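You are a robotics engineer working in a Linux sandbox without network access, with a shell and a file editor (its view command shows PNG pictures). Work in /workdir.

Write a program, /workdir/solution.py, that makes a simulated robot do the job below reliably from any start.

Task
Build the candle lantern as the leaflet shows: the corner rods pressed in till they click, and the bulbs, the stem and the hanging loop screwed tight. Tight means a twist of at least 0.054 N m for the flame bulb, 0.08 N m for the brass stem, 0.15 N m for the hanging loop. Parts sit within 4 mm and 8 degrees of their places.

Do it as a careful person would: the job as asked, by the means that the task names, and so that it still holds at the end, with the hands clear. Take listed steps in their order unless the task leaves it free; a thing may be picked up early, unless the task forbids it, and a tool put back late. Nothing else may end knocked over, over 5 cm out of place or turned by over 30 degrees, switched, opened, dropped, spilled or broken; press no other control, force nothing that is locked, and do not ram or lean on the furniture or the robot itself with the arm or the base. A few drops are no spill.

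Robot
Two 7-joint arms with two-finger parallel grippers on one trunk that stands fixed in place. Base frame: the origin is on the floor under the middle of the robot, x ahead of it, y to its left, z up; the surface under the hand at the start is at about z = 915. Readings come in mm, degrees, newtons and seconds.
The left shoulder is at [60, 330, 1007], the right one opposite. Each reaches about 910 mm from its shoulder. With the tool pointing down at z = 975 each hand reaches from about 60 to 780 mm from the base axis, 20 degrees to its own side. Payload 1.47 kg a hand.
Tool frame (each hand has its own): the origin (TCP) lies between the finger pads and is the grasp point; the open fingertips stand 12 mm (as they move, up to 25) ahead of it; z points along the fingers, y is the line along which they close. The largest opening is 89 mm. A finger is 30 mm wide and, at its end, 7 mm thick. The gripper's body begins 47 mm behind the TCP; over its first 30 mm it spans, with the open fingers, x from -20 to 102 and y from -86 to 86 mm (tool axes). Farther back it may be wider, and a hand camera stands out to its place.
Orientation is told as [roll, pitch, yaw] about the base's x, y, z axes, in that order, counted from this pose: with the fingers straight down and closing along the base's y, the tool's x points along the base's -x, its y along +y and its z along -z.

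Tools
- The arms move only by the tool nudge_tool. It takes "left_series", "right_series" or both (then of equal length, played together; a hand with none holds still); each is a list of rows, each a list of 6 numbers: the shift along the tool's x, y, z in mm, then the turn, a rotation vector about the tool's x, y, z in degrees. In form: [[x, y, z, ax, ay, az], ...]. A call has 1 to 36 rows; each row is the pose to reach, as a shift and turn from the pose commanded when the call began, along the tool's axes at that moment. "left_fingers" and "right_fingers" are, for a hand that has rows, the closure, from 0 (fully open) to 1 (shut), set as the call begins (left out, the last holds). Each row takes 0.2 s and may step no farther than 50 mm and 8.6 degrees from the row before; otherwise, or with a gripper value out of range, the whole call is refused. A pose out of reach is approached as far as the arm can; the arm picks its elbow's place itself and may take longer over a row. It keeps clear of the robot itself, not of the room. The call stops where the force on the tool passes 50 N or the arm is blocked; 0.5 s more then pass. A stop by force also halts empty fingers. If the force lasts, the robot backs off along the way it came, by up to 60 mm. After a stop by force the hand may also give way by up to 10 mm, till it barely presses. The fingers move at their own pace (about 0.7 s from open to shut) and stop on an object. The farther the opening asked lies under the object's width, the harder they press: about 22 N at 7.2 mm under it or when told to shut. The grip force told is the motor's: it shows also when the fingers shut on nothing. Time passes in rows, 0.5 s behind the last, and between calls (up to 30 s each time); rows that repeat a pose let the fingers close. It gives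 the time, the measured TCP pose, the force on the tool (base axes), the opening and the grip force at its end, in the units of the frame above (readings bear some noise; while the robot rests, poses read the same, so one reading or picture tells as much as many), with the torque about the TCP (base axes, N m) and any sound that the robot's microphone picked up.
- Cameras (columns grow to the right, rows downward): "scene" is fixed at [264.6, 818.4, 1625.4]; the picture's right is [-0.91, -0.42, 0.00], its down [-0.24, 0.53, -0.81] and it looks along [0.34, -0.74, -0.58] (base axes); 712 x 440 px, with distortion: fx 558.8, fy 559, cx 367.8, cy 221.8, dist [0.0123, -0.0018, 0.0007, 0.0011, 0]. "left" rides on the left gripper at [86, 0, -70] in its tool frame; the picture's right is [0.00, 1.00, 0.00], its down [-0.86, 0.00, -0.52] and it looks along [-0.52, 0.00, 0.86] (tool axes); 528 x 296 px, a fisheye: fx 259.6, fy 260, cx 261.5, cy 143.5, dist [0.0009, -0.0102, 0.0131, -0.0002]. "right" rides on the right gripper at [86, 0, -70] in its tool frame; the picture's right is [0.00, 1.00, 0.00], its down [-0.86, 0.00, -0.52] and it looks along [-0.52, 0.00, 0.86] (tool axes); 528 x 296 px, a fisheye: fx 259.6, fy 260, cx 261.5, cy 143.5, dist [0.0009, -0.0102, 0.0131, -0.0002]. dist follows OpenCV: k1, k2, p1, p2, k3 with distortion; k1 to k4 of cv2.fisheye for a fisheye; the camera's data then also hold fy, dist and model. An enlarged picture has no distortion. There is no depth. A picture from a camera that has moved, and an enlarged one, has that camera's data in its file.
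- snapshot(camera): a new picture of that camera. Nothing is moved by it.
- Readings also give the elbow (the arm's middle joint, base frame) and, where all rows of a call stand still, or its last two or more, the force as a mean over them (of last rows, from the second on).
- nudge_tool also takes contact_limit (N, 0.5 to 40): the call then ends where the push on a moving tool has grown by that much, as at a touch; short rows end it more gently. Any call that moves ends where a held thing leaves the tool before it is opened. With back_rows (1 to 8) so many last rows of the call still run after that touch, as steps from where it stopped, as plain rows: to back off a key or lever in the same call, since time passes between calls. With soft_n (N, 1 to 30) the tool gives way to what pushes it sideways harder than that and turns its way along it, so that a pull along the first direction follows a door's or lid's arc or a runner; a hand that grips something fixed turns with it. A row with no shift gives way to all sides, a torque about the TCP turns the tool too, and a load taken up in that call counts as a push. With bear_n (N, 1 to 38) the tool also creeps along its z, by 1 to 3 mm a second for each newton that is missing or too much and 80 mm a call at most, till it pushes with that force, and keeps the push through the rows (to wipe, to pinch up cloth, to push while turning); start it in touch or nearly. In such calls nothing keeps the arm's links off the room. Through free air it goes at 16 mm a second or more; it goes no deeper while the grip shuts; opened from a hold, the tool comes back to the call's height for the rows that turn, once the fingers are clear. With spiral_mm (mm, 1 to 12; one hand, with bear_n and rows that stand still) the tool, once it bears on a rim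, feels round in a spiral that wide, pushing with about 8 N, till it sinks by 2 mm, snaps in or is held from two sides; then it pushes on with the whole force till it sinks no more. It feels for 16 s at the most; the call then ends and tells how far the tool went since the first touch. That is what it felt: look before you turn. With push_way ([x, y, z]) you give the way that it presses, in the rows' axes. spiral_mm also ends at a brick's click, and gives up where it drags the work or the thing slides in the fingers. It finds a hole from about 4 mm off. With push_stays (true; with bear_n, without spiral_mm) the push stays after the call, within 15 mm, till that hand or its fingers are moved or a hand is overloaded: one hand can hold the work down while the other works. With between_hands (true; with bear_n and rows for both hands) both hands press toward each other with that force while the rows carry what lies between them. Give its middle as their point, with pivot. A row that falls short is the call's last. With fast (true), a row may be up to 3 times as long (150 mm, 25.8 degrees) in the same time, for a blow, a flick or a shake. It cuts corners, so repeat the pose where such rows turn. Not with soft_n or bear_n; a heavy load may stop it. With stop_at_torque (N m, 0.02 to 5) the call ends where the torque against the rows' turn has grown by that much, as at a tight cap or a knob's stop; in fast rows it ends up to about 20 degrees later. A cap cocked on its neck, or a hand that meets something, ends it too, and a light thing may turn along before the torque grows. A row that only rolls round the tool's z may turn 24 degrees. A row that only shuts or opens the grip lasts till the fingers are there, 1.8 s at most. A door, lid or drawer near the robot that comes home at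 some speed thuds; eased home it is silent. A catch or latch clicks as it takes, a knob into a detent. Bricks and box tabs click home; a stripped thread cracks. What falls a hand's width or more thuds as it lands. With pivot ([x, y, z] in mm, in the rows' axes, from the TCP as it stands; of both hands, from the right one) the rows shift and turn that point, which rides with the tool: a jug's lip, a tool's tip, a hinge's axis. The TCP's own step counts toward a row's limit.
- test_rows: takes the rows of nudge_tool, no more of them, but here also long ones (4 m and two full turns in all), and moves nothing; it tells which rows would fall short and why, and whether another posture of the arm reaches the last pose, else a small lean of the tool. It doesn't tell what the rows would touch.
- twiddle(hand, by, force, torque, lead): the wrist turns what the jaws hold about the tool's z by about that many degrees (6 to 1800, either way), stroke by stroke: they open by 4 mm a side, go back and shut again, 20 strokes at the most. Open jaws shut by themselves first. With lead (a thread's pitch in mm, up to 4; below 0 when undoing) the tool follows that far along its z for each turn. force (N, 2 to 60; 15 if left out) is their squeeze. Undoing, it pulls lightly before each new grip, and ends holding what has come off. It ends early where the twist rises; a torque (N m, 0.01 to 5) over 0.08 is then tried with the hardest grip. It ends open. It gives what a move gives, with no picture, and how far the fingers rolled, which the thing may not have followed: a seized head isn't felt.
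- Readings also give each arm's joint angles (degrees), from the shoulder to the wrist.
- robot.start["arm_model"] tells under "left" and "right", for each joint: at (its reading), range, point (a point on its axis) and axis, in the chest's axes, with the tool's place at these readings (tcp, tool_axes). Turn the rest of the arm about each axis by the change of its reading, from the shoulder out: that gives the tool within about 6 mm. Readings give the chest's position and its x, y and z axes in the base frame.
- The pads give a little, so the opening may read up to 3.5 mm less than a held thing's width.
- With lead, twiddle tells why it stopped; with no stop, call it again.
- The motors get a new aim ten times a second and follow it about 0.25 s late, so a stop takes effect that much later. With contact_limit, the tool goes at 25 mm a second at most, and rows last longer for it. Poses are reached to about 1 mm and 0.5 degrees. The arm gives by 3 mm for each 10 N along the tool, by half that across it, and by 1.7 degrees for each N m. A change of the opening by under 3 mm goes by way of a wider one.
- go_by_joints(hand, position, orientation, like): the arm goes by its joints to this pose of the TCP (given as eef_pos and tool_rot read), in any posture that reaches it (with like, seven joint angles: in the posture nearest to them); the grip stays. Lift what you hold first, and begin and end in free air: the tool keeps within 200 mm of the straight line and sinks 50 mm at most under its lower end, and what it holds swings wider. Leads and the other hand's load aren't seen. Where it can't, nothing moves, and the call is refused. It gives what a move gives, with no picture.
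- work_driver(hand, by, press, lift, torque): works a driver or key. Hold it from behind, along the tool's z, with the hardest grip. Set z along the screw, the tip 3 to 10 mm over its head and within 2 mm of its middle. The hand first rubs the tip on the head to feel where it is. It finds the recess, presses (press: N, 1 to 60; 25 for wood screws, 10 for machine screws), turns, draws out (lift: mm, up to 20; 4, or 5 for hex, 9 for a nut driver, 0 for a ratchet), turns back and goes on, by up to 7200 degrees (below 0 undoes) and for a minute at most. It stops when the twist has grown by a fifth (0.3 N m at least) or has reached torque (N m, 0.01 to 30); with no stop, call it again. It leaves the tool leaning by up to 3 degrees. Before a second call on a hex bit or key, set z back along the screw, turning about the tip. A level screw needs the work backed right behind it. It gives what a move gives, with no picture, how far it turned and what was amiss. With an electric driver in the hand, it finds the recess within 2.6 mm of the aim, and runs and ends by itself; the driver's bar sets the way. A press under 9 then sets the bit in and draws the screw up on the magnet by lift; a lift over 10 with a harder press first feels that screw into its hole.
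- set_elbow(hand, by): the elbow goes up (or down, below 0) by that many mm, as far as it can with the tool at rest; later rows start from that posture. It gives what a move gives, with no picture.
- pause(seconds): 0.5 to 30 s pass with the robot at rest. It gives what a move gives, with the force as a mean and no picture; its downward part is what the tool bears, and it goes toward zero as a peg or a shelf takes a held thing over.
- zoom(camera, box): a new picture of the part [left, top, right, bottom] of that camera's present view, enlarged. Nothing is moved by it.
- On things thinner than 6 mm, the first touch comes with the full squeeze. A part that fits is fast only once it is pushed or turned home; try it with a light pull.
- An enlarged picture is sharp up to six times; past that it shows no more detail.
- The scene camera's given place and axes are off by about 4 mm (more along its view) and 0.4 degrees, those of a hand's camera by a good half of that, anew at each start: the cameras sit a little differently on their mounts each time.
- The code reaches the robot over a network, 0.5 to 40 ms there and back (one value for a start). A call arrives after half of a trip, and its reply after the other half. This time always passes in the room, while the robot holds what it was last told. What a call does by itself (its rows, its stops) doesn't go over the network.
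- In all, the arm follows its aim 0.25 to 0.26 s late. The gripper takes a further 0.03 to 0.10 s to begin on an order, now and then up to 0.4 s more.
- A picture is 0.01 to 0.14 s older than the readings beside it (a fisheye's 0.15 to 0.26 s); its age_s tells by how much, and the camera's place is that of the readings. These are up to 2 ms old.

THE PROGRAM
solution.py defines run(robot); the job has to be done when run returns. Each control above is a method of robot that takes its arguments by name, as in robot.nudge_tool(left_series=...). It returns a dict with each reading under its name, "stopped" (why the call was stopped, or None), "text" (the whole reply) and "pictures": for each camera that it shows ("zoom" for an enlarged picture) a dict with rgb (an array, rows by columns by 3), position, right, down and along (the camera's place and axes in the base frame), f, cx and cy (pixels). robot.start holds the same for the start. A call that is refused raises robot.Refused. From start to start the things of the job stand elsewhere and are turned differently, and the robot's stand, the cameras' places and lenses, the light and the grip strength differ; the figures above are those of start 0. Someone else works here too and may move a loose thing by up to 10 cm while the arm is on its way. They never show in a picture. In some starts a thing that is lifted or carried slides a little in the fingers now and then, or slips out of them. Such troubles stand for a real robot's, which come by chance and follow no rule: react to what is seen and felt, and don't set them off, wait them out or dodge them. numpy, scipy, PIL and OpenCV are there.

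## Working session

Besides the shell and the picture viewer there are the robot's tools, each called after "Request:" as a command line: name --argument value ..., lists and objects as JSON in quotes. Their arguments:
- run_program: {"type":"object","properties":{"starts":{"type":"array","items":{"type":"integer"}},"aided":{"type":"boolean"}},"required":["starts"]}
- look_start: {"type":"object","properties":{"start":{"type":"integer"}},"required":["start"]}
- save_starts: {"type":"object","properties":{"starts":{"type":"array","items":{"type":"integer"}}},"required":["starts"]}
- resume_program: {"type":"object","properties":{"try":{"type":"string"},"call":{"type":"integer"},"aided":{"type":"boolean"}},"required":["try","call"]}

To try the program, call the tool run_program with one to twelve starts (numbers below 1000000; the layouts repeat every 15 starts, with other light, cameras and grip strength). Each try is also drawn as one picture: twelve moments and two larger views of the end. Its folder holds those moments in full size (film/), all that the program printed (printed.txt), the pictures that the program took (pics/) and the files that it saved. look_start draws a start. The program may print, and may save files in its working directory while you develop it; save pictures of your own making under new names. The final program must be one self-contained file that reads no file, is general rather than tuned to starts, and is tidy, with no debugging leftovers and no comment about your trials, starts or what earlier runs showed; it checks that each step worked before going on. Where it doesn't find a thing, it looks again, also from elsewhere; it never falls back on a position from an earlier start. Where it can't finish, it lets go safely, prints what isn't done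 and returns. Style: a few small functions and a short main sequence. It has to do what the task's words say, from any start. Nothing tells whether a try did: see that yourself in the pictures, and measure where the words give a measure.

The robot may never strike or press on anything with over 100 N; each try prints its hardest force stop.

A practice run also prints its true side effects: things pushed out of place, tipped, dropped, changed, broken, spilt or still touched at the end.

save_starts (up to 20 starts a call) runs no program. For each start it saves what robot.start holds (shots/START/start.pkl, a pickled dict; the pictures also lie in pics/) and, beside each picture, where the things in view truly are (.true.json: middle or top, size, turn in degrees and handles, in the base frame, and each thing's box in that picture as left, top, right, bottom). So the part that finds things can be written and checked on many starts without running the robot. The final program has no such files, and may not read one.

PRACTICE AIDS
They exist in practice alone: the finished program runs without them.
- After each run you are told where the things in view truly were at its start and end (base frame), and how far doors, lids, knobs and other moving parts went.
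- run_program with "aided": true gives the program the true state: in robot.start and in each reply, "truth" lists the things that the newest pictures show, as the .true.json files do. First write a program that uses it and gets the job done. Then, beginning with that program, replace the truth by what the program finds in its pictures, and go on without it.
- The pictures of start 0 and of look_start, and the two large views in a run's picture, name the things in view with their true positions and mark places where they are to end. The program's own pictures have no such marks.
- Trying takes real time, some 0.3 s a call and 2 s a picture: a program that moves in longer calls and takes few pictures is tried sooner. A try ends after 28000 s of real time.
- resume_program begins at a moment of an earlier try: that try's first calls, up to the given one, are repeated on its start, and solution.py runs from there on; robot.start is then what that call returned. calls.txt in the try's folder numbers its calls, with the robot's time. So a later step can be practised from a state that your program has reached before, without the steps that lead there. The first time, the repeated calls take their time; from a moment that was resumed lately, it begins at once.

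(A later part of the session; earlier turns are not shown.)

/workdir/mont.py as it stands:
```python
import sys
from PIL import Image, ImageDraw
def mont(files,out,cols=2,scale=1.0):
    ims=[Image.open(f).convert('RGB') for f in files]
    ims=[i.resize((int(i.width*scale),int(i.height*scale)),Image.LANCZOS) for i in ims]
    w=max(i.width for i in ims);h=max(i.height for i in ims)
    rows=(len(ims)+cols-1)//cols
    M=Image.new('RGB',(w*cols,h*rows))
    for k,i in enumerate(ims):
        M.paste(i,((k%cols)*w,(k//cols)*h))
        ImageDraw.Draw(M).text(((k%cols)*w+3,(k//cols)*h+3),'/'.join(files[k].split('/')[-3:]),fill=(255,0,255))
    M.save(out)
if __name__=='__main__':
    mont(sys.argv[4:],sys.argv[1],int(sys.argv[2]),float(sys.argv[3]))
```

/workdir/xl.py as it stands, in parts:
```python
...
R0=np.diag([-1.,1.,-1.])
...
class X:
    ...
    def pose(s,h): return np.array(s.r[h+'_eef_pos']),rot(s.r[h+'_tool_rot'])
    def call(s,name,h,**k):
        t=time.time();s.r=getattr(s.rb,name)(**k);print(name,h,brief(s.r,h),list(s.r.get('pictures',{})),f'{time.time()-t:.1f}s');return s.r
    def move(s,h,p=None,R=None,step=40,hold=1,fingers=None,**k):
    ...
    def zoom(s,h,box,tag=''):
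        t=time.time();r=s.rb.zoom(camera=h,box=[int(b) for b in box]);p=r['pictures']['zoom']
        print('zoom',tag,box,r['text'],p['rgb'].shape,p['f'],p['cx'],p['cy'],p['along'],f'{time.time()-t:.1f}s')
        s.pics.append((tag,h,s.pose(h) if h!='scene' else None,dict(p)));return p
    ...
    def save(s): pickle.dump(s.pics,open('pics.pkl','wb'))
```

View /workdir/v/a.png

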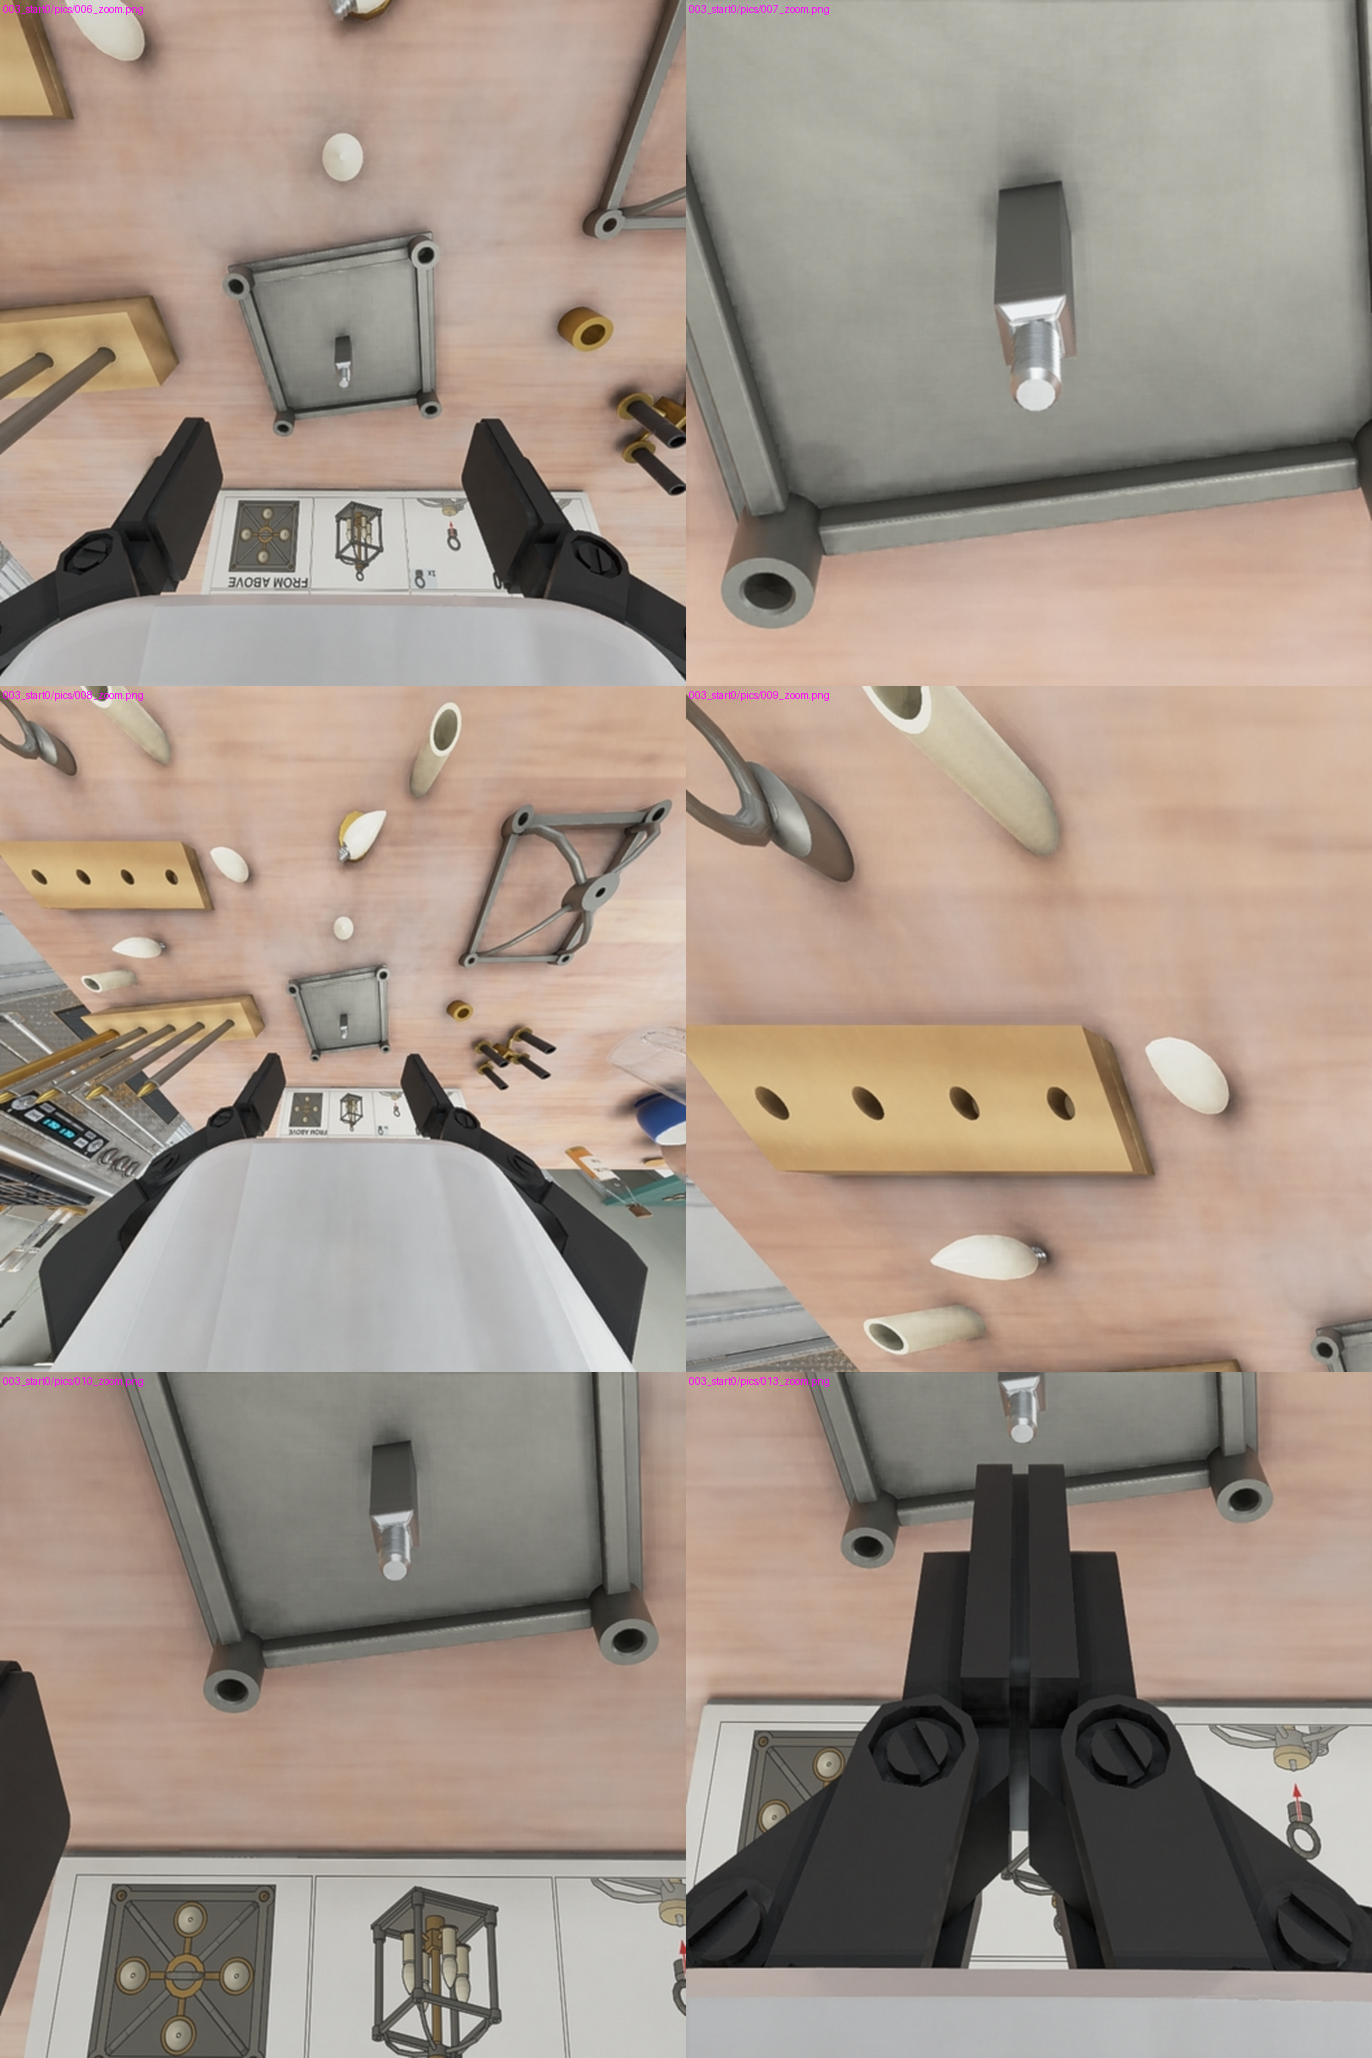

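```bash
cd /workdir && cat >> xl.py <<'E'
def Rz(a): return Rot.from_euler('z',a,degrees=True).as_matrix()
def Ry(a): return Rot.from_euler('y',a,degrees=True).as_matrix()
def tool(yaw,tilt=0): return Rz(yaw)@R0@Ry(tilt)
def view(x,h,P,yaw,tilt,dist,half,tag):
    R=tool(yaw,tilt);a=np.radians(31.2)
    C=np.array(P)-dist*(R@[-np.sin(a),0,np.cos(a)])
    x.move(h,C-R@[86,0,-70],R,hold=2)
    sq(x,h,P,half,tag)
def sq(x,h,P,half,tag):
    p,R=x.pose(h);C=p+R@[86,0,-70];a=np.radians(31.2)
    A=R@np.array([[0,1,0],[-np.cos(a),0,-np.sin(a)],[-np.sin(a),0,np.cos(a)]]).T
    q=A.T@(np.array(P)-C);th=np.arctan2(np.hypot(q[0],q[1]),q[2]);u=np.array([261.5,143.5])+260*th*q[:2]/np.hypot(q[0],q[1])
    hp=260*np.arctan(half/np.linalg.norm(q))
    return x.zoom(h,[u[0]-hp,u[1]-hp,u[0]+hp,u[1]+hp],tag)
E
cat > solution.py <<'E'
import sys,os;sys.path.insert(0,'/workdir')
from xl import *
def run(robot):
    x=X(robot)
    x.move('right',[300,-450,1250])
    B=[522,114,935]
    for yaw,tilt,d in [(0,0,300),(70,0,300),(140,0,300),(140,-25,330),(140,15,330),(220,0,300),(290,0,320),(220,-20,330),(140,0,250)]:
        view(x,'left',B,yaw,tilt,d,115,'base')
    sq(x,'left',[522,114,955],45,'post')
    view(x,'left',[522,114,955],140,25,300,45,'post')
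    for yaw,tilt in [(170,0),(170,25),(100,0)]:
        view(x,'left',[614,398,945],yaw,tilt,260,75,'cross')
    for yaw,tilt in [(100,0),(170,25),(170,-25)]:
        view(x,'left',[420,412,945],yaw,tilt,280,120,'frame')
    for P,n in [([604,253,926],'spacer'),([482,259,937],'sleeve'),([332,218,919],'rosette'),([305,97,944],'bulb')]:
        for yaw,tilt in [(170,-10),(170,30)]:
            view(x,'left',P,yaw,tilt,260,42,n)
    x.move('left',[350,330,1250],tool(170))
    try: x.zoom('left',[-50,-50,100,100],'out')
    except Exception as e: print(e)
    x.move('right',[450,-200,1220],tool(-90),hold=2)
    x.move('right',[450,-200,1220],tool(0,20),hold=2)
    sq(x,'right',[630,-150,1010],150,'rack')
    sq(x,'right',[630,-230,1090],60,'rack')
    x.move('right',[400,-200,1150],tool(0,35),hold=2)
    sq(x,'right',[630,-150,1010],150,'rack')
    sq(x,'right',[630,-230,1090],60,'rack')
    for b in [[280,90,380,210],[310,100,360,150],[370,160,430,220],[215,230,260,275],[335,165,380,210],[390,20,500,200]]:
        x.zoom('scene',b,'scene')
    x.save()
E
```

```text
(no output)
```

Request:
run_program --starts '[4]'

```text
start 4: the program crashed; ended at 63 s after 55 calls; force stops 0; side effects: none; picture: runs/004_start4/film.png
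truly, at the start (base frame, mm): lantern base middle [522.0, 114.0, 951.0], turned 168.0 degrees; brass spacer middle [604.0, 253.0, 926.0], turned -86.0 degrees; candle arm cross middle [614.0, 398.0, 945.0], turned -88.0 degrees; candle sleeve middle [482.0, 259.0, 937.0], turned -160.0 degrees; candle sleeve middle [346.0, -27.0, 937.0], turned -31.0 degrees; candle sleeve middle [371.0, 95.0, 937.0], turned -177.0 degrees; candle sleeve middle [754.0, -180.0, 937.0], turned -163.0 degrees; arched top frame middle [420.0, 412.0, 945.0], turned -140.0 degrees; brass rosette middle [332.0, 218.0, 919.0], turned 140.0 degrees; flame bulb middle [713.0, 78.0, 944.0], turned -175.0 degrees; corner rod middle [631.0, -53.0, 1004.0], turned 180.0 degrees; flame bulb middle [305.0, 97.0, 944.0], turned 147.0 degrees; corner rod middle [630.0, -103.0, 1004.0], turned 180.0 degrees; flame bulb middle [324.0, -113.0, 944.0], turned 94.0 degrees; corner rod middle [630.0, -153.0, 1004.0], turned 180.0 degrees; flame bulb middle [529.0, -105.0, 944.0], turned 23.0 degrees
truly, at the end (base frame, mm): lantern base middle [522.0, 114.0, 951.0], turned 168.0 degrees; brass spacer middle [604.0, 253.0, 926.0], turned -86.0 degrees; candle arm cross middle [614.0, 398.0, 945.0], turned -88.0 degrees; candle sleeve middle [482.0, 259.0, 937.0], turned -160.0 degrees; candle sleeve middle [346.0, -27.0, 937.0], turned -31.0 degrees; candle sleeve middle [371.0, 95.0, 937.0], turned -177.0 degrees; candle sleeve middle [754.0, -180.0, 937.0], turned -163.0 degrees; arched top frame middle [420.0, 412.0, 945.0], turned -140.0 degrees; brass rosette middle [332.0, 218.0, 919.0], turned 140.0 degrees; flame bulb middle [713.0, 78.0, 944.0], turned -175.0 degrees; corner rod middle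 [631.0, -53.0, 1004.0], turned 180.0 degrees; flame bulb middle [305.0, 97.0, 944.0], turned 147.0 degrees; corner rod middle [630.0, -103.0, 1004.0], turned 180.0 degrees; flame bulb middle [324.0, -113.0, 944.0], turned 94.0 degrees; corner rod middle [630.0, -153.0, 1004.0], turned 180.0 degrees; flame bulb middle [529.0, -105.0, 944.0], turned 23.0 degrees
l's z of: [200.0, -150.0] [] 2.4s
zoom bulb [np.float64(220.91618750403646), np.float64(105.05332625370013), np.float64(304.44700051628087), np.float64(188.58413926594457)] 6.17 times; it has an f, cx and cy of its own (528, 528, 3) 1601.8 260.6 244.7 [-0.6494  0.1151 -0.7517] 1.4s
nudge_tool left t=55.7 p=[270.4, 102.8, 1103.0] r=[-0.1, 29.9, 170.2] F=[-0.5, 0.6, 0.0] M=[0.01, -0.02, 0.0] o=88.6 g=0.0 stop=None left joints allow a turn about the tool's z of: [270.0, -190.0] [] 2.5s
zoom bulb [np.float64(220.3601983637039), np.float64(100.89639483276808), np.float64(302.8323029418521), np.float64(183.3684994109163)] 6.27 times; it has an f, cx and cy of its own (528, 528, 3) 1626.4 267.0 276.7 [-0.0201  0.0061 -0.9998] 2.0s
nudge_tool left t=58.0 p=[351.2, 329.7, 1248.9] r=[0.2, 0.1, 170.0] F=[0.0, -0.1, -0.5] M=[0.01, -0.03, 0.0] o=88.6 g=0.1 stop=None left joints allow a turn about the tool's z of: [240.0, -190.0] [] 2.2s
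-50 is not a number from 0 to 528
nudge_tool right t=60.3 p=[398.2, -291.8, 1230.9] r=[-0.3, 0.1, -57.7] F=[-0.4, 0.8, -0.6] M=[0.03, -0.01, 0.01] o=89.0 g=0.0 stop=None right hand out of reach, approached as far as the arm can: row 8 (row 8: the arm would meet the robot's body; short by 7.0 mm and 2.0 degrees) | right joints allow a turn about the tool's z of: [0.0, -360.0] [] 2.1s
nudge_tool right t=62.8 p=[448.2, -196.3, 1218.0] r=[-0.1, 19.5, 0.0] F=[0.6, 0.7, -0.9] M=[0.04, 0.0, -0.02] o=89.0 g=0.0 stop=None right joints allow a turn about the tool's z of: [0.0, -360.0] [] 2.2s
Traceback (most recent call last):
  File "solution.py", line 23, in run
    sq(x,'right',[630,-150,1010],150,'rack')
    ~~^^^^^^^^^^^^^^^^^^^^^^^^^^^^^^^^^^^^^^
  File "/workdir/xl.py", line 47, in sq
    return x.zoom(h,[u[0]-hp,u[1]-hp,u[0]+hp,u[1]+hp],tag)
           ~~~~~~^^^^^^^^^^^^^^^^^^^^^^^^^^^^^^^^^^^^^^^^^
  File "/workdir/xl.py", line 24, in zoom
    t=time.time();r=s.rb.zoom(camera=h,box=[int(b) for b in box]);p=r['pictures']['zoom']
                    ~~~~~~~~~^^^^^^^^^^^^^^^^^^^^^^^^^^^^^^^^^^^^
Refused: 359 is not a number from 0 to 296
```

```bash
cd /workdir && grep nudge runs/004_start4/printed.txt | cut -c1-330 | sed 's/F=.*stop/stop/' | head -40; ls runs/004_start4/pics/*zoom.png | wc -l; python3 mont.py v/a.png 4 0.8 $(ls runs/004_start4/pics/*zoom.png | sed -n '4p;10,20p');
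```

```text
nudge_tool right t=1.5 p=[297.2, -449.9, 1250.4] r=[-0.1, -0.1, 0.0] stop=None right joints allow a turn about the tool's z of: [30.0, -360.0] [] 1.4s
nudge_tool left t=3.2 p=[452.1, 114.3, 1123.1] r=[0.0, 0.0, 0.0] stop=None left joints allow a turn about the tool's z of: [20.0, -320.0] [] 1.7s
nudge_tool left t=6.0 p=[499.5, 49.5, 1120.7] r=[0.1, -0.1, 70.1] stop=None left joints allow a turn about the tool's z of: [90.0, -280.0] [] 2.4s
nudge_tool left t=8.7 p=[574.6, 68.5, 1120.6] r=[0.0, 0.0, 139.9] stop=None left joints allow a turn about the tool's z of: [160.0, -210.0] [] 2.9s
nudge_tool left t=9.6 p=[589.2, 57.6, 1115.1] r=[0.0, -4.5, 140.0] stop=None left hand out of reach, approached as far as the arm can: row 1 (row 1: the arm is stretched; short by 6.0 mm and 2.0 degrees) | left joints allow a turn about the tool's z of: [160.0, -200.0] [] 1.2s
nudge_tool left t=11.3 p=[539.2, 97.6, 1162.6] r=[0.1, 15.0, 140.0] stop=None left joints allow a turn about the tool's z of: [150.0, -190.0] [] 1.5s
nudge_tool left t=14.4 p=[577.3, 157.7, 1122.1] r=[0.1, 0.2, -140.1] stop=None left joints allow a turn about the tool's z of: [230.0, -140.0] [] 2.5s
nudge_tool left t=17.1 p=[496.9, 187.7, 1139.5] r=[-0.1, -0.1, -70.0] stop=None left joints allow a turn about the tool's z of: [350.0, -40.0] [] 2.5s
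nudge_tool left t=20.0 p=[621.3, 212.4, 1106.4] r=[-1.3, -18.2, -132.5] stop=None left hand out of reach, approached as far as the arm can: row 10 (row 10: the arm is stretched; short by 17.0 mm and 7.0 degrees) | left joints allow a turn about the tool's z of: [230.0, -120.
nudge_tool left t=23.3 p=[554.4, 86.8, 1078.6] r=[-0.1, -0.2, 140.0] stop=None left joints allow a turn about the tool's z of: [160.0, -220.0] [] 2.6s
nudge_tool left t=25.0 p=[509.9, 122.8, 1151.7] r=[0.0, 25.4, 140.0] stop=None left joints allow a turn about the tool's z of: [200.0, -190.0] [] 1.6s
nudge_tool left t=27.5 p=[662.1, 390.3, 1099.0] r=[-0.2, -0.3, 170.0] stop=None left joints allow a turn about the tool's z of: [150.0, -210.0] [] 2.6s
nudge_tool left t=29.2 p=[595.7, 401.2, 1103.5] r=[0.3, 24.8, 170.3] stop=None left joints allow a turn about the tool's z of: [190.0, -190.0] [] 1.4s
nudge_tool left t=32.1 p=[621.2, 350.7, 1097.8] r=[-0.2, 0.2, 99.8] stop=None left joints allow a turn about the tool's z of: [80.0, -290.0] [] 2.5s
nudge_tool left t=34.1 p=[430.8, 355.1, 1113.5] r=[0.0, -0.1, 100.0] stop=None left joints allow a turn about the tool's z of: [160.0, -260.0] [] 1.6s
nudge_tool left t=37.0 p=[402.6, 414.2, 1123.6] r=[-0.1, 25.0, 169.8] stop=None left joints allow a turn about the tool's z of: [210.0, -250.0] [] 2.1s
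nudge_tool left t=39.3 p=[541.1, 390.7, 1074.9] r=[-0.2, -25.0, 170.3] stop=None left joints allow a turn about the tool's z of: [160.0, -230.0] [] 2.0s
nudge_tool left t=40.9 p=[632.7, 288.2, 1069.0] r=[0.0, -14.9, 170.2] stop=None left hand out of reach, approached as far as the arm can: row 5 (row 5: the arm is stretched; short by 34.0 mm and 2.0 degrees) | left joints allow a turn about the tool's z of: [170.0, -190.0] []
nudge_tool left t=43.2 p=[570.3, 260.7, 1083.5] r=[0.3, 30.0, 170.0] stop=None left joints allow a turn about the tool's z of: [210.0, -180.0] [] 2.3s
nudge_tool left t=45.3 p=[557.3, 247.2, 1078.7] r=[0.1, -9.9, 169.8] stop=None left joints allow a turn about the tool's z of: [170.0, -210.0] [] 1.7s
nudge_tool left t=47.2 p=[448.9, 262.8, 1093.6] r=[-0.4, 30.0, 169.8] stop=None left joints allow a turn about the tool's z of: [220.0, -220.0] [] 1.7s
nudge_tool left t=49.4 p=[404.3, 205.9, 1059.9] r=[0.2, -10.0, 170.1] stop=None left joints allow a turn about the tool's z of: [260.0, -160.0] [] 2.3s
nudge_tool left t=51.5 p=[297.8, 224.0, 1075.8] r=[0.0, 30.1, 169.9] stop=None left joints allow a turn about the tool's z of: [270.0, -210.0] [] 1.9s
nudge_tool left t=53.6 p=[380.6, 84.6, 1082.7] r=[-0.1, -10.1, 170.0] stop=None left joints allow a turn about the tool's z of: [200.0, -150.0] [] 2.4s
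nudge_tool left t=55.7 p=[270.4, 102.8, 1103.0] r=[-0.1, 29.9, 170.2] stop=None left joints allow a turn about the tool's z of: [270.0, -190.0] [] 2.5s
nudge_tool left t=58.0 p=[351.2, 329.7, 1248.9] r=[0.2, 0.1, 170.0] stop=None left joints allow a turn about the tool's z of: [240.0, -190.0] [] 2.2s
nudge_tool right t=60.3 p=[398.2, -291.8, 1230.9] r=[-0.3, 0.1, -57.7] stop=None right hand out of reach, approached as far as the arm can: row 8 (row 8: the arm would meet the robot's body; short by 7.0 mm and 2.0 degrees) | right joints allow a turn about the tool's z of: 
nudge_tool right t=62.8 p=[448.2, -196.3, 1218.0] r=[-0.1, 19.5, 0.0] stop=None right joints allow a turn about the tool's z of: [0.0, -360.0] [] 2.2s
25
```

View /workdir/v/a.png

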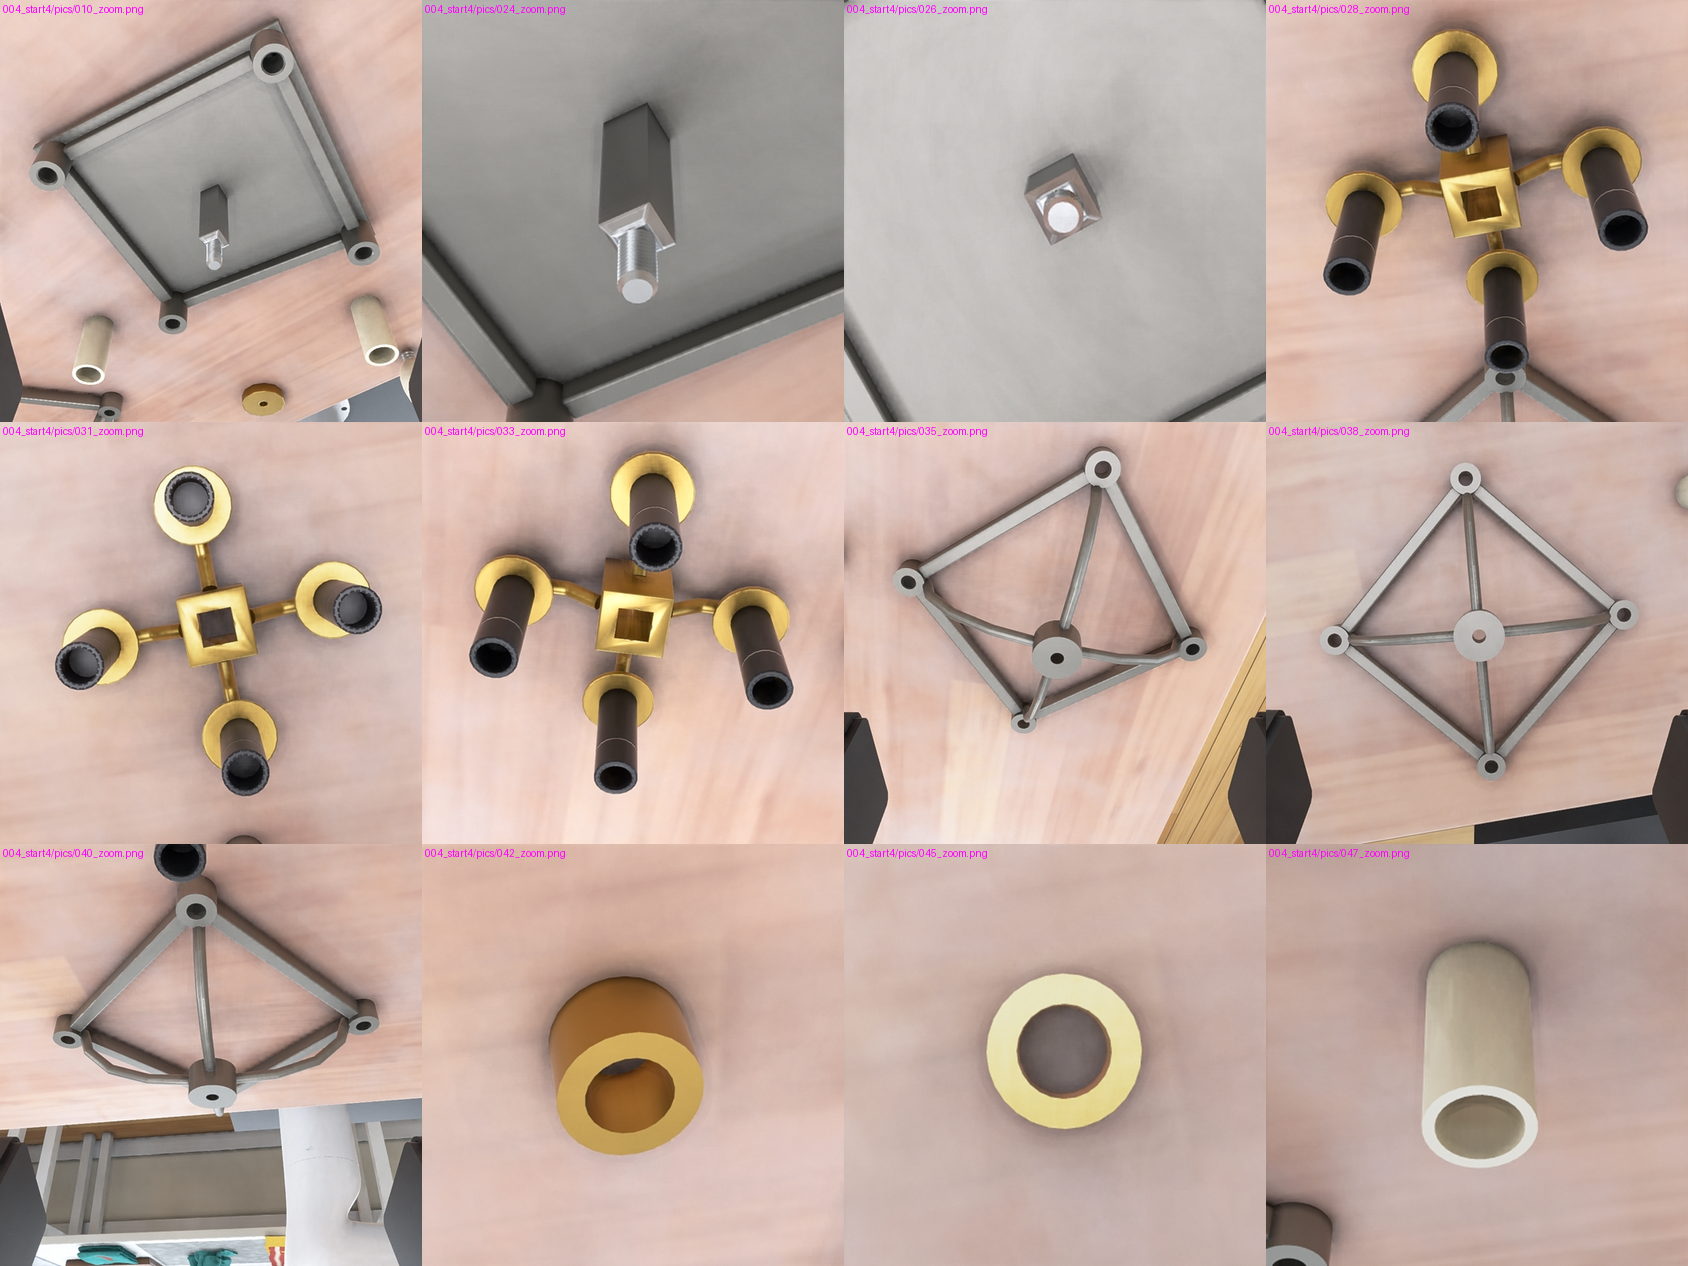

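```bash
cd /workdir && sed -i 's/    return x.zoom(h,\[u\[0\]-hp,u\[1\]-hp,u\[0\]+hp,u\[1\]+hp\],tag)/    return x.zoom(h,np.clip([u[0]-hp,u[1]-hp,u[0]+hp,u[1]+hp],0,[528,296,528,296]),tag)/' xl.py && sed -i 's/print(.zoom.,tag,box,/print("zoom",tag,/' xl.py && cat > solution.py <<'E'
import sys,os;sys.path.insert(0,'/workdir')
from xl import *
def run(robot):
    x=X(robot)
    x.move('left',[300,450,1250])
    B=[542,40,935]
    for yaw,tilt,d in [(0,0,330),(-70,0,330),(-140,10,330),(-200,20,330),(-270,0,330),(-140,25,330),(-70,-15,360),(0,-25,380)]:
        view(x,'right',B,yaw,tilt,d,115,'base')
    x.move('right',[430,-230,1200],tool(0,-30),hold=2)
    sq(x,'right',[652,-250,1010],150,'rack')
    sq(x,'right',[652,-325,1100],55,'rack')
    sq(x,'right',[652,-325,960],55,'rack')
    x.move('right',[450,-300,1120],tool(0,-50),hold=2)
    sq(x,'right',[652,-250,1010],150,'rack')
    sq(x,'right',[652,-325,1100],50,'rack')
    sq(x,'right',[652,-251,1075],35,'rack')
    sq(x,'right',[582,-289,944],40,'bulb')
    sq(x,'right',[900,-50,1000],250,'leaf')
    x.move('right',[500,-200,1250],tool(0,-10),hold=2)
    sq(x,'right',[652,-250,1010],150,'rack')
    sq(x,'right',[900,150,1000],280,'leaf')
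    x.move('right',[400,-200,1200],tool(0,20),hold=2)
    sq(x,'right',[420,-220,930],200,'bulbrack')
    x.move('right',[400,-100,1100],tool(80,-10),hold=2)
    sq(x,'right',[340,-130,940],100,'loop')
    for b in [[290,85,365,215],[310,100,360,150],[425,175,475,225],[355,285,425,335],[455,240,505,290],[0,130,280,440],[410,0,600,230]]:
        x.zoom('scene',b,'scene')
    x.save()
    x.move('right',[400,-200,1150],tool(-90),hold=2)
    x.move('right',[400,-200,1150],tool(-180),hold=2)
    for d in [[0,0,0],[1,0,0],[1,0,0],[1,0,0],[-1,0,0],[-1,0,0],[-1,0,0],[0,1,0],[0,1,0],[0,1,0],[0,-1,0],[0,-1,0],[0,-1,0],[0,0,1],[0,0,1],[0,0,-1],[0,0,-1],[0,0,20],[0,0,-20]]:
        print(d,end=' ');x.call('nudge_tool','right',right_series=[d+[0,0,0]]*2)
E
```

```text
(no output)
```

Request:
run_program --starts '[6]' --aided true

```text
start 6: the program ran to its end; ended at 65 s after 62 calls; force stops 0; side effects: none; picture: runs/005_start6/film.png
truly, at the start (base frame, mm): lantern base middle [542.0, 40.0, 951.0], turned -89.0 degrees; brass spacer middle [693.0, -36.0, 926.0], turned 93.0 degrees; candle arm cross middle [631.0, 358.0, 945.0], turned 170.0 degrees; candle sleeve middle [582.0, -79.0, 937.0], turned 35.0 degrees; candle sleeve middle [753.0, -11.0, 937.0], turned -5.0 degrees; candle sleeve middle [509.0, -197.0, 937.0], turned 96.0 degrees; candle sleeve middle [583.0, -204.0, 937.0], turned -136.0 degrees; arched top frame middle [436.0, 288.0, 945.0], turned 167.0 degrees; brass rosette middle [397.0, 156.0, 919.0], turned 178.0 degrees; flame bulb middle [478.0, 184.0, 926.0], turned 97.0 degrees; corner rod middle [651.0, -151.0, 1004.0], turned -179.0 degrees; flame bulb middle [296.0, 62.0, 944.0], turned -144.0 degrees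; corner rod middle [652.0, -201.0, 1004.0], turned -179.0 degrees; flame bulb middle [535.0, -88.0, 944.0], turned 179.0 degrees; corner rod middle [652.0, -251.0, 1004.0], turned -179.0 degrees; flame bulb middle [582.0, -289.0, 944.0], turned -143.0 degrees
truly, at the end (base frame, mm): lantern base middle [542.0, 40.0, 951.0], turned -89.0 degrees; brass spacer middle [693.0, -36.0, 926.0], turned 93.0 degrees; candle arm cross middle [631.0, 358.0, 945.0], turned 170.0 degrees; candle sleeve middle [582.0, -79.0, 937.0], turned 35.0 degrees; candle sleeve middle [753.0, -11.0, 937.0], turned -5.0 degrees; candle sleeve middle [509.0, -197.0, 937.0], turned 96.0 degrees; candle sleeve middle [583.0, -204.0, 937.0], turned -136.0 degrees; arched top frame middle [436.0, 288.0, 945.0], turned 167.0 degrees; brass rosette middle [397.0, 156.0, 919.0], turned 178.0 degrees; flame bulb middle [478.0, 184.0, 926.0], turned 97.0 degrees; corner rod middle [651.0, -151.0, 1004.0], turned -179.0 degrees; flame bulb middle [296.0, 62.0, 944.0], turned -144.0 degrees; corner rod middle [652.0, -201.0, 1004.0], turned -179.0 degrees; flame bulb middle [535.0, -88.0, 944.0], turned 179.0 degrees; corner rod middle [652.0, -251.0, 1004.0], turned -179.0 degrees; flame bulb middle [582.0, -289.0, 944.0], turned -143.0 degrees
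 o=88.8 g=0.0 stop=None right joints allow a turn about the tool's z of: [150.0, -270.0] [] 0.8s
[0, 1, 0] nudge_tool right t=55.4 p=[400.1, -202.4, 1149.5] r=[0.2, -0.1, 179.9] F=[0.0, -0.3, 0.8] M=[0.0, 0.02, 0.02] o=88.8 g=0.1 stop=None right joints allow a turn about the tool's z of: [150.0, -270.0] [] 1.5s
[0, 1, 0] nudge_tool right t=56.4 p=[400.1, -203.5, 1149.9] r=[0.2, -0.1, 179.9] F=[0.1, 0.3, -0.4] M=[0.0, 0.02, -0.02] o=88.8 g=0.0 stop=None right joints allow a turn about the tool's z of: [150.0, -270.0] [] 0.8s
[0, -1, 0] nudge_tool right t=57.3 p=[400.1, -202.3, 1149.8] r=[0.2, -0.1, 179.9] F=[-0.6, -0.6, -0.1] M=[-0.02, 0.06, -0.01] o=88.8 g=0.0 stop=None right joints allow a turn about the tool's z of: [150.0, -270.0] [] 0.9s
[0, -1, 0] nudge_tool right t=58.3 p=[399.9, -201.3, 1149.8] r=[0.2, -0.1, 179.9] F=[0.4, -0.1, 0.6] M=[0.0, 0.0, 0.02] o=88.8 g=0.1 stop=None right joints allow a turn about the tool's z of: [150.0, -270.0] [] 0.8s
[0, -1, 0] nudge_tool right t=59.2 p=[399.9, -200.3, 1149.8] r=[0.2, -0.1, 179.9] F=[0.3, -0.3, -0.6] M=[-0.01, -0.04, 0.02] o=88.8 g=0.0 stop=None right joints allow a turn about the tool's z of: [150.0, -270.0] [] 0.8s
[0, 0, 1] nudge_tool right t=60.1 p=[400.0, -200.3, 1148.6] r=[0.2, -0.1, 179.9] F=[-0.9, -0.2, -0.2] M=[-0.03, 0.03, -0.01] o=88.8 g=0.1 stop=None right joints allow a turn about the tool's z of: [150.0, -270.0] [] 0.8s
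[0, 0, 1] nudge_tool right t=61.1 p=[400.0, -200.3, 1147.8] r=[0.2, -0.1, 179.9] F=[0.0, -0.3, 0.5] M=[0.0, 0.0, 0.04] o=88.8 g=0.1 stop=None right joints allow a turn about the tool's z of: [150.0, -270.0] [] 1.5s
[0, 0, -1] nudge_tool right t=62.0 p=[399.9, -200.4, 1148.7] r=[0.2, -0.1, 179.9] F=[0.2, 1.2, 1.0] M=[-0.01, 0.0, 0.02] o=88.8 g=0.0 stop=None right joints allow a turn about the tool's z of: [150.0, -270.0] [] 0.9s
[0, 0, -1] nudge_tool right t=63.0 p=[399.9, -200.2, 1149.8] r=[0.2, -0.1, 179.9] F=[-0.2, 0.1, 0.1] M=[-0.03, 0.03, -0.03] o=88.8 g=0.0 stop=None right joints allow a turn about the tool's z of: [150.0, -270.0] [] 0.9s
[0, 0, 20] nudge_tool right t=63.9 p=[400.0, -200.0, 1129.9] r=[0.2, -0.1, 179.9] F=[0.3, -0.3, 1.2] M=[-0.01, 0.02, 0.0] o=88.8 g=0.0 stop=None right joints allow a turn about the tool's z of: [150.0, -270.0] [] 0.9s
[0, 0, -20] nudge_tool right t=64.9 p=[399.4, -200.4, 1150.3] r=[0.2, -0.1, 179.9] F=[-0.1, -0.2, 1.3] M=[-0.04, 0.01, 0.0] o=88.8 g=0.0 stop=None right joints allow a turn about the tool's z of: [150.0, -270.0] [] 0.8s
```

Request:
save_starts --starts '[15,16,17,18,19,20,21,22,23,24,25,26,27,28,29,30,31,32,33,34]'

```text
shots/15: start.pkl, pics/000_scene.true.json, pics/000_right.true.json, pics/000_left.true.json
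shots/16: start.pkl, pics/000_scene.true.json, pics/000_right.true.json, pics/000_left.true.json
shots/17: start.pkl, pics/000_scene.true.json, pics/000_right.true.json, pics/000_left.true.json
shots/18: start.pkl, pics/000_scene.true.json, pics/000_right.true.json, pics/000_left.true.json
shots/19: start.pkl, pics/000_scene.true.json, pics/000_right.true.json, pics/000_left.true.json
shots/20: start.pkl, pics/000_scene.true.json, pics/000_right.true.json, pics/000_left.true.json
shots/21: start.pkl, pics/000_scene.true.json, pics/000_right.true.json, pics/000_left.true.json
shots/22: start.pkl, pics/000_scene.true.json, pics/000_right.true.json, pics/000_left.true.json
shots/23: start.pkl, pics/000_scene.true.json, pics/000_right.true.json, pics/000_left.true.json
shots/24: start.pkl, pics/000_scene.true.json, pics/000_right.true.json, pics/000_left.true.json
shots/25: start.pkl, pics/000_scene.true.json, pics/000_right.true.json, pics/000_left.true.json
shots/26: start.pkl, pics/000_scene.true.json, pics/000_right.true.json, pics/000_left.true.json
shots/27: start.pkl, pics/000_scene.true.json, pics/000_right.true.json, pics/000_left.true.json
shots/28: start.pkl, pics/000_scene.true.json, pics/000_right.true.json, pics/000_left.true.json
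shots/29: start.pkl, pics/000_scene.true.json, pics/000_right.true.json, pics/000_left.true.json
shots/30: start.pkl, pics/000_scene.true.json, pics/000_right.true.json, pics/000_left.true.json
shots/31: start.pkl, pics/000_scene.true.json, pics/000_right.true.json, pics/000_left.true.json
shots/32: start.pkl, pics/000_scene.true.json, pics/000_right.true.json, pics/000_left.true.json
shots/33: start.pkl, pics/000_scene.true.json, pics/000_right.true.json, pics/000_left.true.json
shots/34: start.pkl, pics/000_scene.true.json, pics/000_right.true.json, pics/000_left.true.json
```

```bash
cd /workdir && grep nudge runs/005_start6/printed.txt | cut -c1-250 | sed 's/F=.*stop/stop/' | head -26; python3 mont.py v/a.png 4 0.85 $(ls runs/005_start6/pics/*zoom.png | sed -n '9,20p'); python3 mont.py v/b.png 3 0.8 $(ls runs/005_start6/pics/*zoom.png | sed -n '22,27p'); python3 - <<'E'
import pickle,numpy as np
for s in range(35):
    st=pickle.load(open(f'/workdir/shots/{s}/start.pkl','rb'))
    print(s,[np.median(st['pictures'][c]['rgb'][60:180,150:380].reshape(-1,3),0).astype(int).tolist() for c in ['left','right']],st['left_eef_pos'],end=' | ' if s%2==0 else '\n')
E
```

```text
nudge_tool left t=2.5 p=[299.4, 449.9, 1250.5] r=[0.0, 0.0, 0.0] stop=None left joints allow a turn about the tool's z of: [50.0, -360.0] [] 2.3s
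nudge_tool right t=4.8 p=[456.9, 39.3, 1146.5] r=[0.0, 0.0, -0.1] stop=None right joints allow a turn about the tool's z of: [340.0, -30.0] [] 2.2s
nudge_tool right t=6.8 p=[488.5, 85.4, 1146.8] r=[0.0, -0.1, -39.9] stop=None right hand out of reach, approached as far as the arm can: row 6 (row 6: the arm is stretched; short by 10.0 mm and 7.
nudge_tool right t=8.7 p=[515.2, 78.9, 1149.1] r=[2.3, 2.9, -70.4] stop=None right hand out of reach, approached as far as the arm can: row 5 (row 5: the arm is stretched; short by 9.0 mm and 8.0 d
nudge_tool right t=13.1 p=[547.9, 38.5, 1163.9] r=[0.0, 19.8, 160.0] stop=None right joints allow a turn about the tool's z of: [130.0, -240.0] [] 4.3s
nudge_tool right t=16.1 p=[542.1, -45.7, 1147.1] r=[-0.1, 0.1, 89.8] stop=None right joints allow a turn about the tool's z of: [70.0, -290.0] [] 2.5s
nudge_tool right t=20.5 p=[532.3, 32.4, 1164.0] r=[-0.2, 25.0, -140.0] stop=None right joints allow a turn about the tool's z of: [180.0, -170.0] [] 3.4s
nudge_tool right t=22.4 p=[508.1, 114.7, 1148.7] r=[6.6, 3.7, -102.3] stop=None right hand out of reach, approached as far as the arm can: row 6 (row 6: the arm is stretched; short by 12.0 mm and 6.
nudge_tool right t=26.2 p=[333.0, 39.9, 1120.1] r=[0.2, -24.9, -0.5] stop=None right joints allow a turn about the tool's z of: [290.0, -70.0] [] 3.2s
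nudge_tool right t=28.8 p=[431.2, -229.2, 1199.8] r=[0.0, -30.0, 0.4] stop=None right joints allow a turn about the tool's z of: [360.0, -50.0] [] 2.2s
nudge_tool right t=30.5 p=[450.9, -300.1, 1119.0] r=[0.0, -49.8, -0.3] stop=None right joints allow a turn about the tool's z of: [360.0, -50.0] [] 1.4s
nudge_tool right t=32.8 p=[498.8, -199.5, 1251.8] r=[0.1, -10.1, 0.1] stop=None right joints allow a turn about the tool's z of: [330.0, -40.0] [] 2.0s
nudge_tool right t=34.6 p=[399.2, -200.7, 1200.1] r=[-0.1, 19.9, -0.1] stop=None right joints allow a turn about the tool's z of: [360.0, -10.0] [] 1.6s
nudge_tool right t=37.8 p=[400.5, -99.9, 1098.8] r=[0.0, -9.9, 80.0] stop=None right joints allow a turn about the tool's z of: [360.0, 0.0] [] 2.7s
nudge_tool right t=43.6 p=[399.7, -199.7, 1150.4] r=[0.0, 0.3, -89.8] stop=None right joints allow a turn about the tool's z of: [240.0, -180.0] [] 3.8s
nudge_tool right t=46.9 p=[400.0, -200.3, 1149.8] r=[0.2, -0.1, 179.9] stop=None right joints allow a turn about the tool's z of: [150.0, -270.0] [] 3.7s
[0, 0, 0] nudge_tool right t=47.9 p=[400.0, -200.3, 1149.8] r=[0.2, -0.1, 179.9] stop=None right joints allow a turn about the tool's z of: [150.0, -270.0] [] 0.8s
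[1, 0, 0] nudge_tool right t=48.8 p=[400.8, -200.0, 1149.9] r=[0.2, -0.1, 179.9] stop=None right joints allow a turn about the tool's z of: [150.0, -270.0] [] 0.8s
[1, 0, 0] nudge_tool right t=49.8 p=[401.9, -199.8, 1149.9] r=[0.2, -0.1, 179.9] stop=None right joints allow a turn about the tool's z of: [150.0, -260.0] [] 1.7s
[1, 0, 0] nudge_tool right t=50.7 p=[403.1, -199.8, 1149.9] r=[0.2, -0.1, 179.9] stop=None right joints allow a turn about the tool's z of: [150.0, -260.0] [] 0.9s
[-1, 0, 0] nudge_tool right t=51.6 p=[401.9, -200.1, 1149.8] r=[0.2, -0.1, 179.9] stop=None right joints allow a turn about the tool's z of: [150.0, -260.0] [] 0.9s
[-1, 0, 0] nudge_tool right t=52.6 p=[400.8, -200.0, 1149.7] r=[0.2, -0.1, 179.9] stop=None right joints allow a turn about the tool's z of: [150.0, -270.0] [] 0.9s
[-1, 0, 0] nudge_tool right t=53.5 p=[399.8, -200.4, 1149.8] r=[0.2, -0.1, 179.9] stop=None right joints allow a turn about the tool's z of: [150.0, -270.0] [] 0.8s
[0, 1, 0] nudge_tool right t=54.5 p=[400.0, -201.3, 1149.8] r=[0.2, -0.1, 179.9] stop=None right joints allow a turn about the tool's z of: [150.0, -270.0] [] 0.8s
[0, 1, 0] nudge_tool right t=55.4 p=[400.1, -202.4, 1149.5] r=[0.2, -0.1, 179.9] stop=None right joints allow a turn about the tool's z of: [150.0, -270.0] [] 1.5s
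[0, 1, 0] nudge_tool right t=56.4 p=[400.1, -203.5, 1149.9] r=[0.2, -0.1, 179.9] stop=None right joints allow a turn about the tool's z of: [150.0, -270.0] [] 0.8s
0 [[207, 180, 165], [209, 179, 158]] [373.2, 118.5, 1201.5] | 1 [[215, 190, 180], [192, 159, 141]] [377.6, 103.7, 1222.9]
2 [[197, 170, 156], [186, 156, 136]] [352.2, 170.9, 1211.8] | 3 [[204, 175, 160], [234, 198, 175]] [318.5, 35.0, 1143.9]
4 [[208, 178, 167], [173, 135, 113]] [354.6, 166.0, 1172.1] | 5 [[190, 166, 158], [224, 181, 155]] [345.6, 183.6, 1215.1]
6 [[196, 174, 163], [191, 162, 147]] [358.5, 158.1, 1194.7] | 7 [[242, 213, 197], [197, 155, 130]] [369.3, 130.4, 1182.1]
8 [[198, 156, 135], [173, 133, 112]] [313.8, 234.2, 1250.0] | 9 [[207, 177, 165], [215, 189, 176]] [319.5, 21.6, 1143.7]
10 [[255, 241, 217], [141, 124, 114]] [380.6, 91.3, 1188.0] | 11 [[184, 157, 146], [179, 156, 144]] [348.5, 178.7, 1196.2]
12 [[208, 180, 168], [181, 150, 136]] [391.3, 247.3, 1230.0] | 13 [[187, 157, 143], [217, 185, 164]] [387.2, 58.1, 1252.8]
14 [[217, 192, 175], [199, 167, 148]] [378.8, 97.9, 1183.9] | 15 [[224, 194, 182], [215, 176, 150]] [377.1, 106.3, 1202.5]
16 [[215, 184, 169], [215, 183, 163]] [367.8, 134.4, 1211.3] | 17 [[220, 174, 153], [189, 155, 125]] [365.1, 141.7, 1234.4]
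18 [[214, 192, 181], [215, 181, 157]] [318.3, 35.7, 1169.6] | 19 [[224, 195, 180], [203, 166, 145]] [356.4, 162.4, 1184.0]
20 [[229, 196, 180], [197, 161, 142]] [348.0, 179.2, 1177.5] | 21 [[215, 189, 179], [196, 166, 150]] [377.6, 103.4, 1223.7]
22 [[212, 183, 178], [212, 178, 157]] [304.8, 99.8, 1256.6] | 23 [[223, 197, 187], [209, 177, 154]] [335.2, 202.4, 1231.9]
24 [[207, 167, 153], [243, 203, 186]] [458.4, 63.1, 1191.4] | 25 [[204, 174, 163], [209, 172, 151]] [375.3, 112.1, 1224.5]
26 [[220, 179, 155], [231, 197, 177]] [353.7, 168.2, 1262.8] | 27 [[212, 182, 168], [228, 190, 164]] [341.4, 192.0, 1164.8]
28 [[185, 160, 149], [201, 179, 162]] [383.2, 80.4, 1173.2] | 29 [[214, 181, 165], [239, 199, 177]] [375.2, 112.0, 1225.6]
30 [[231, 200, 188], [209, 177, 159]] [379.3, 96.7, 1176.8] | 31 [[233, 200, 187], [211, 176, 156]] [310.5, 78.4, 1256.9]
32 [[213, 186, 173], [206, 177, 160]] [348.9, 177.5, 1238.9] | 33 [[204, 177, 164], [210, 175, 153]] [319.0, 31.1, 1143.8]
34 [[214, 177, 155], [183, 143, 118]] [336.4, 200.3, 1262.3] | 
```

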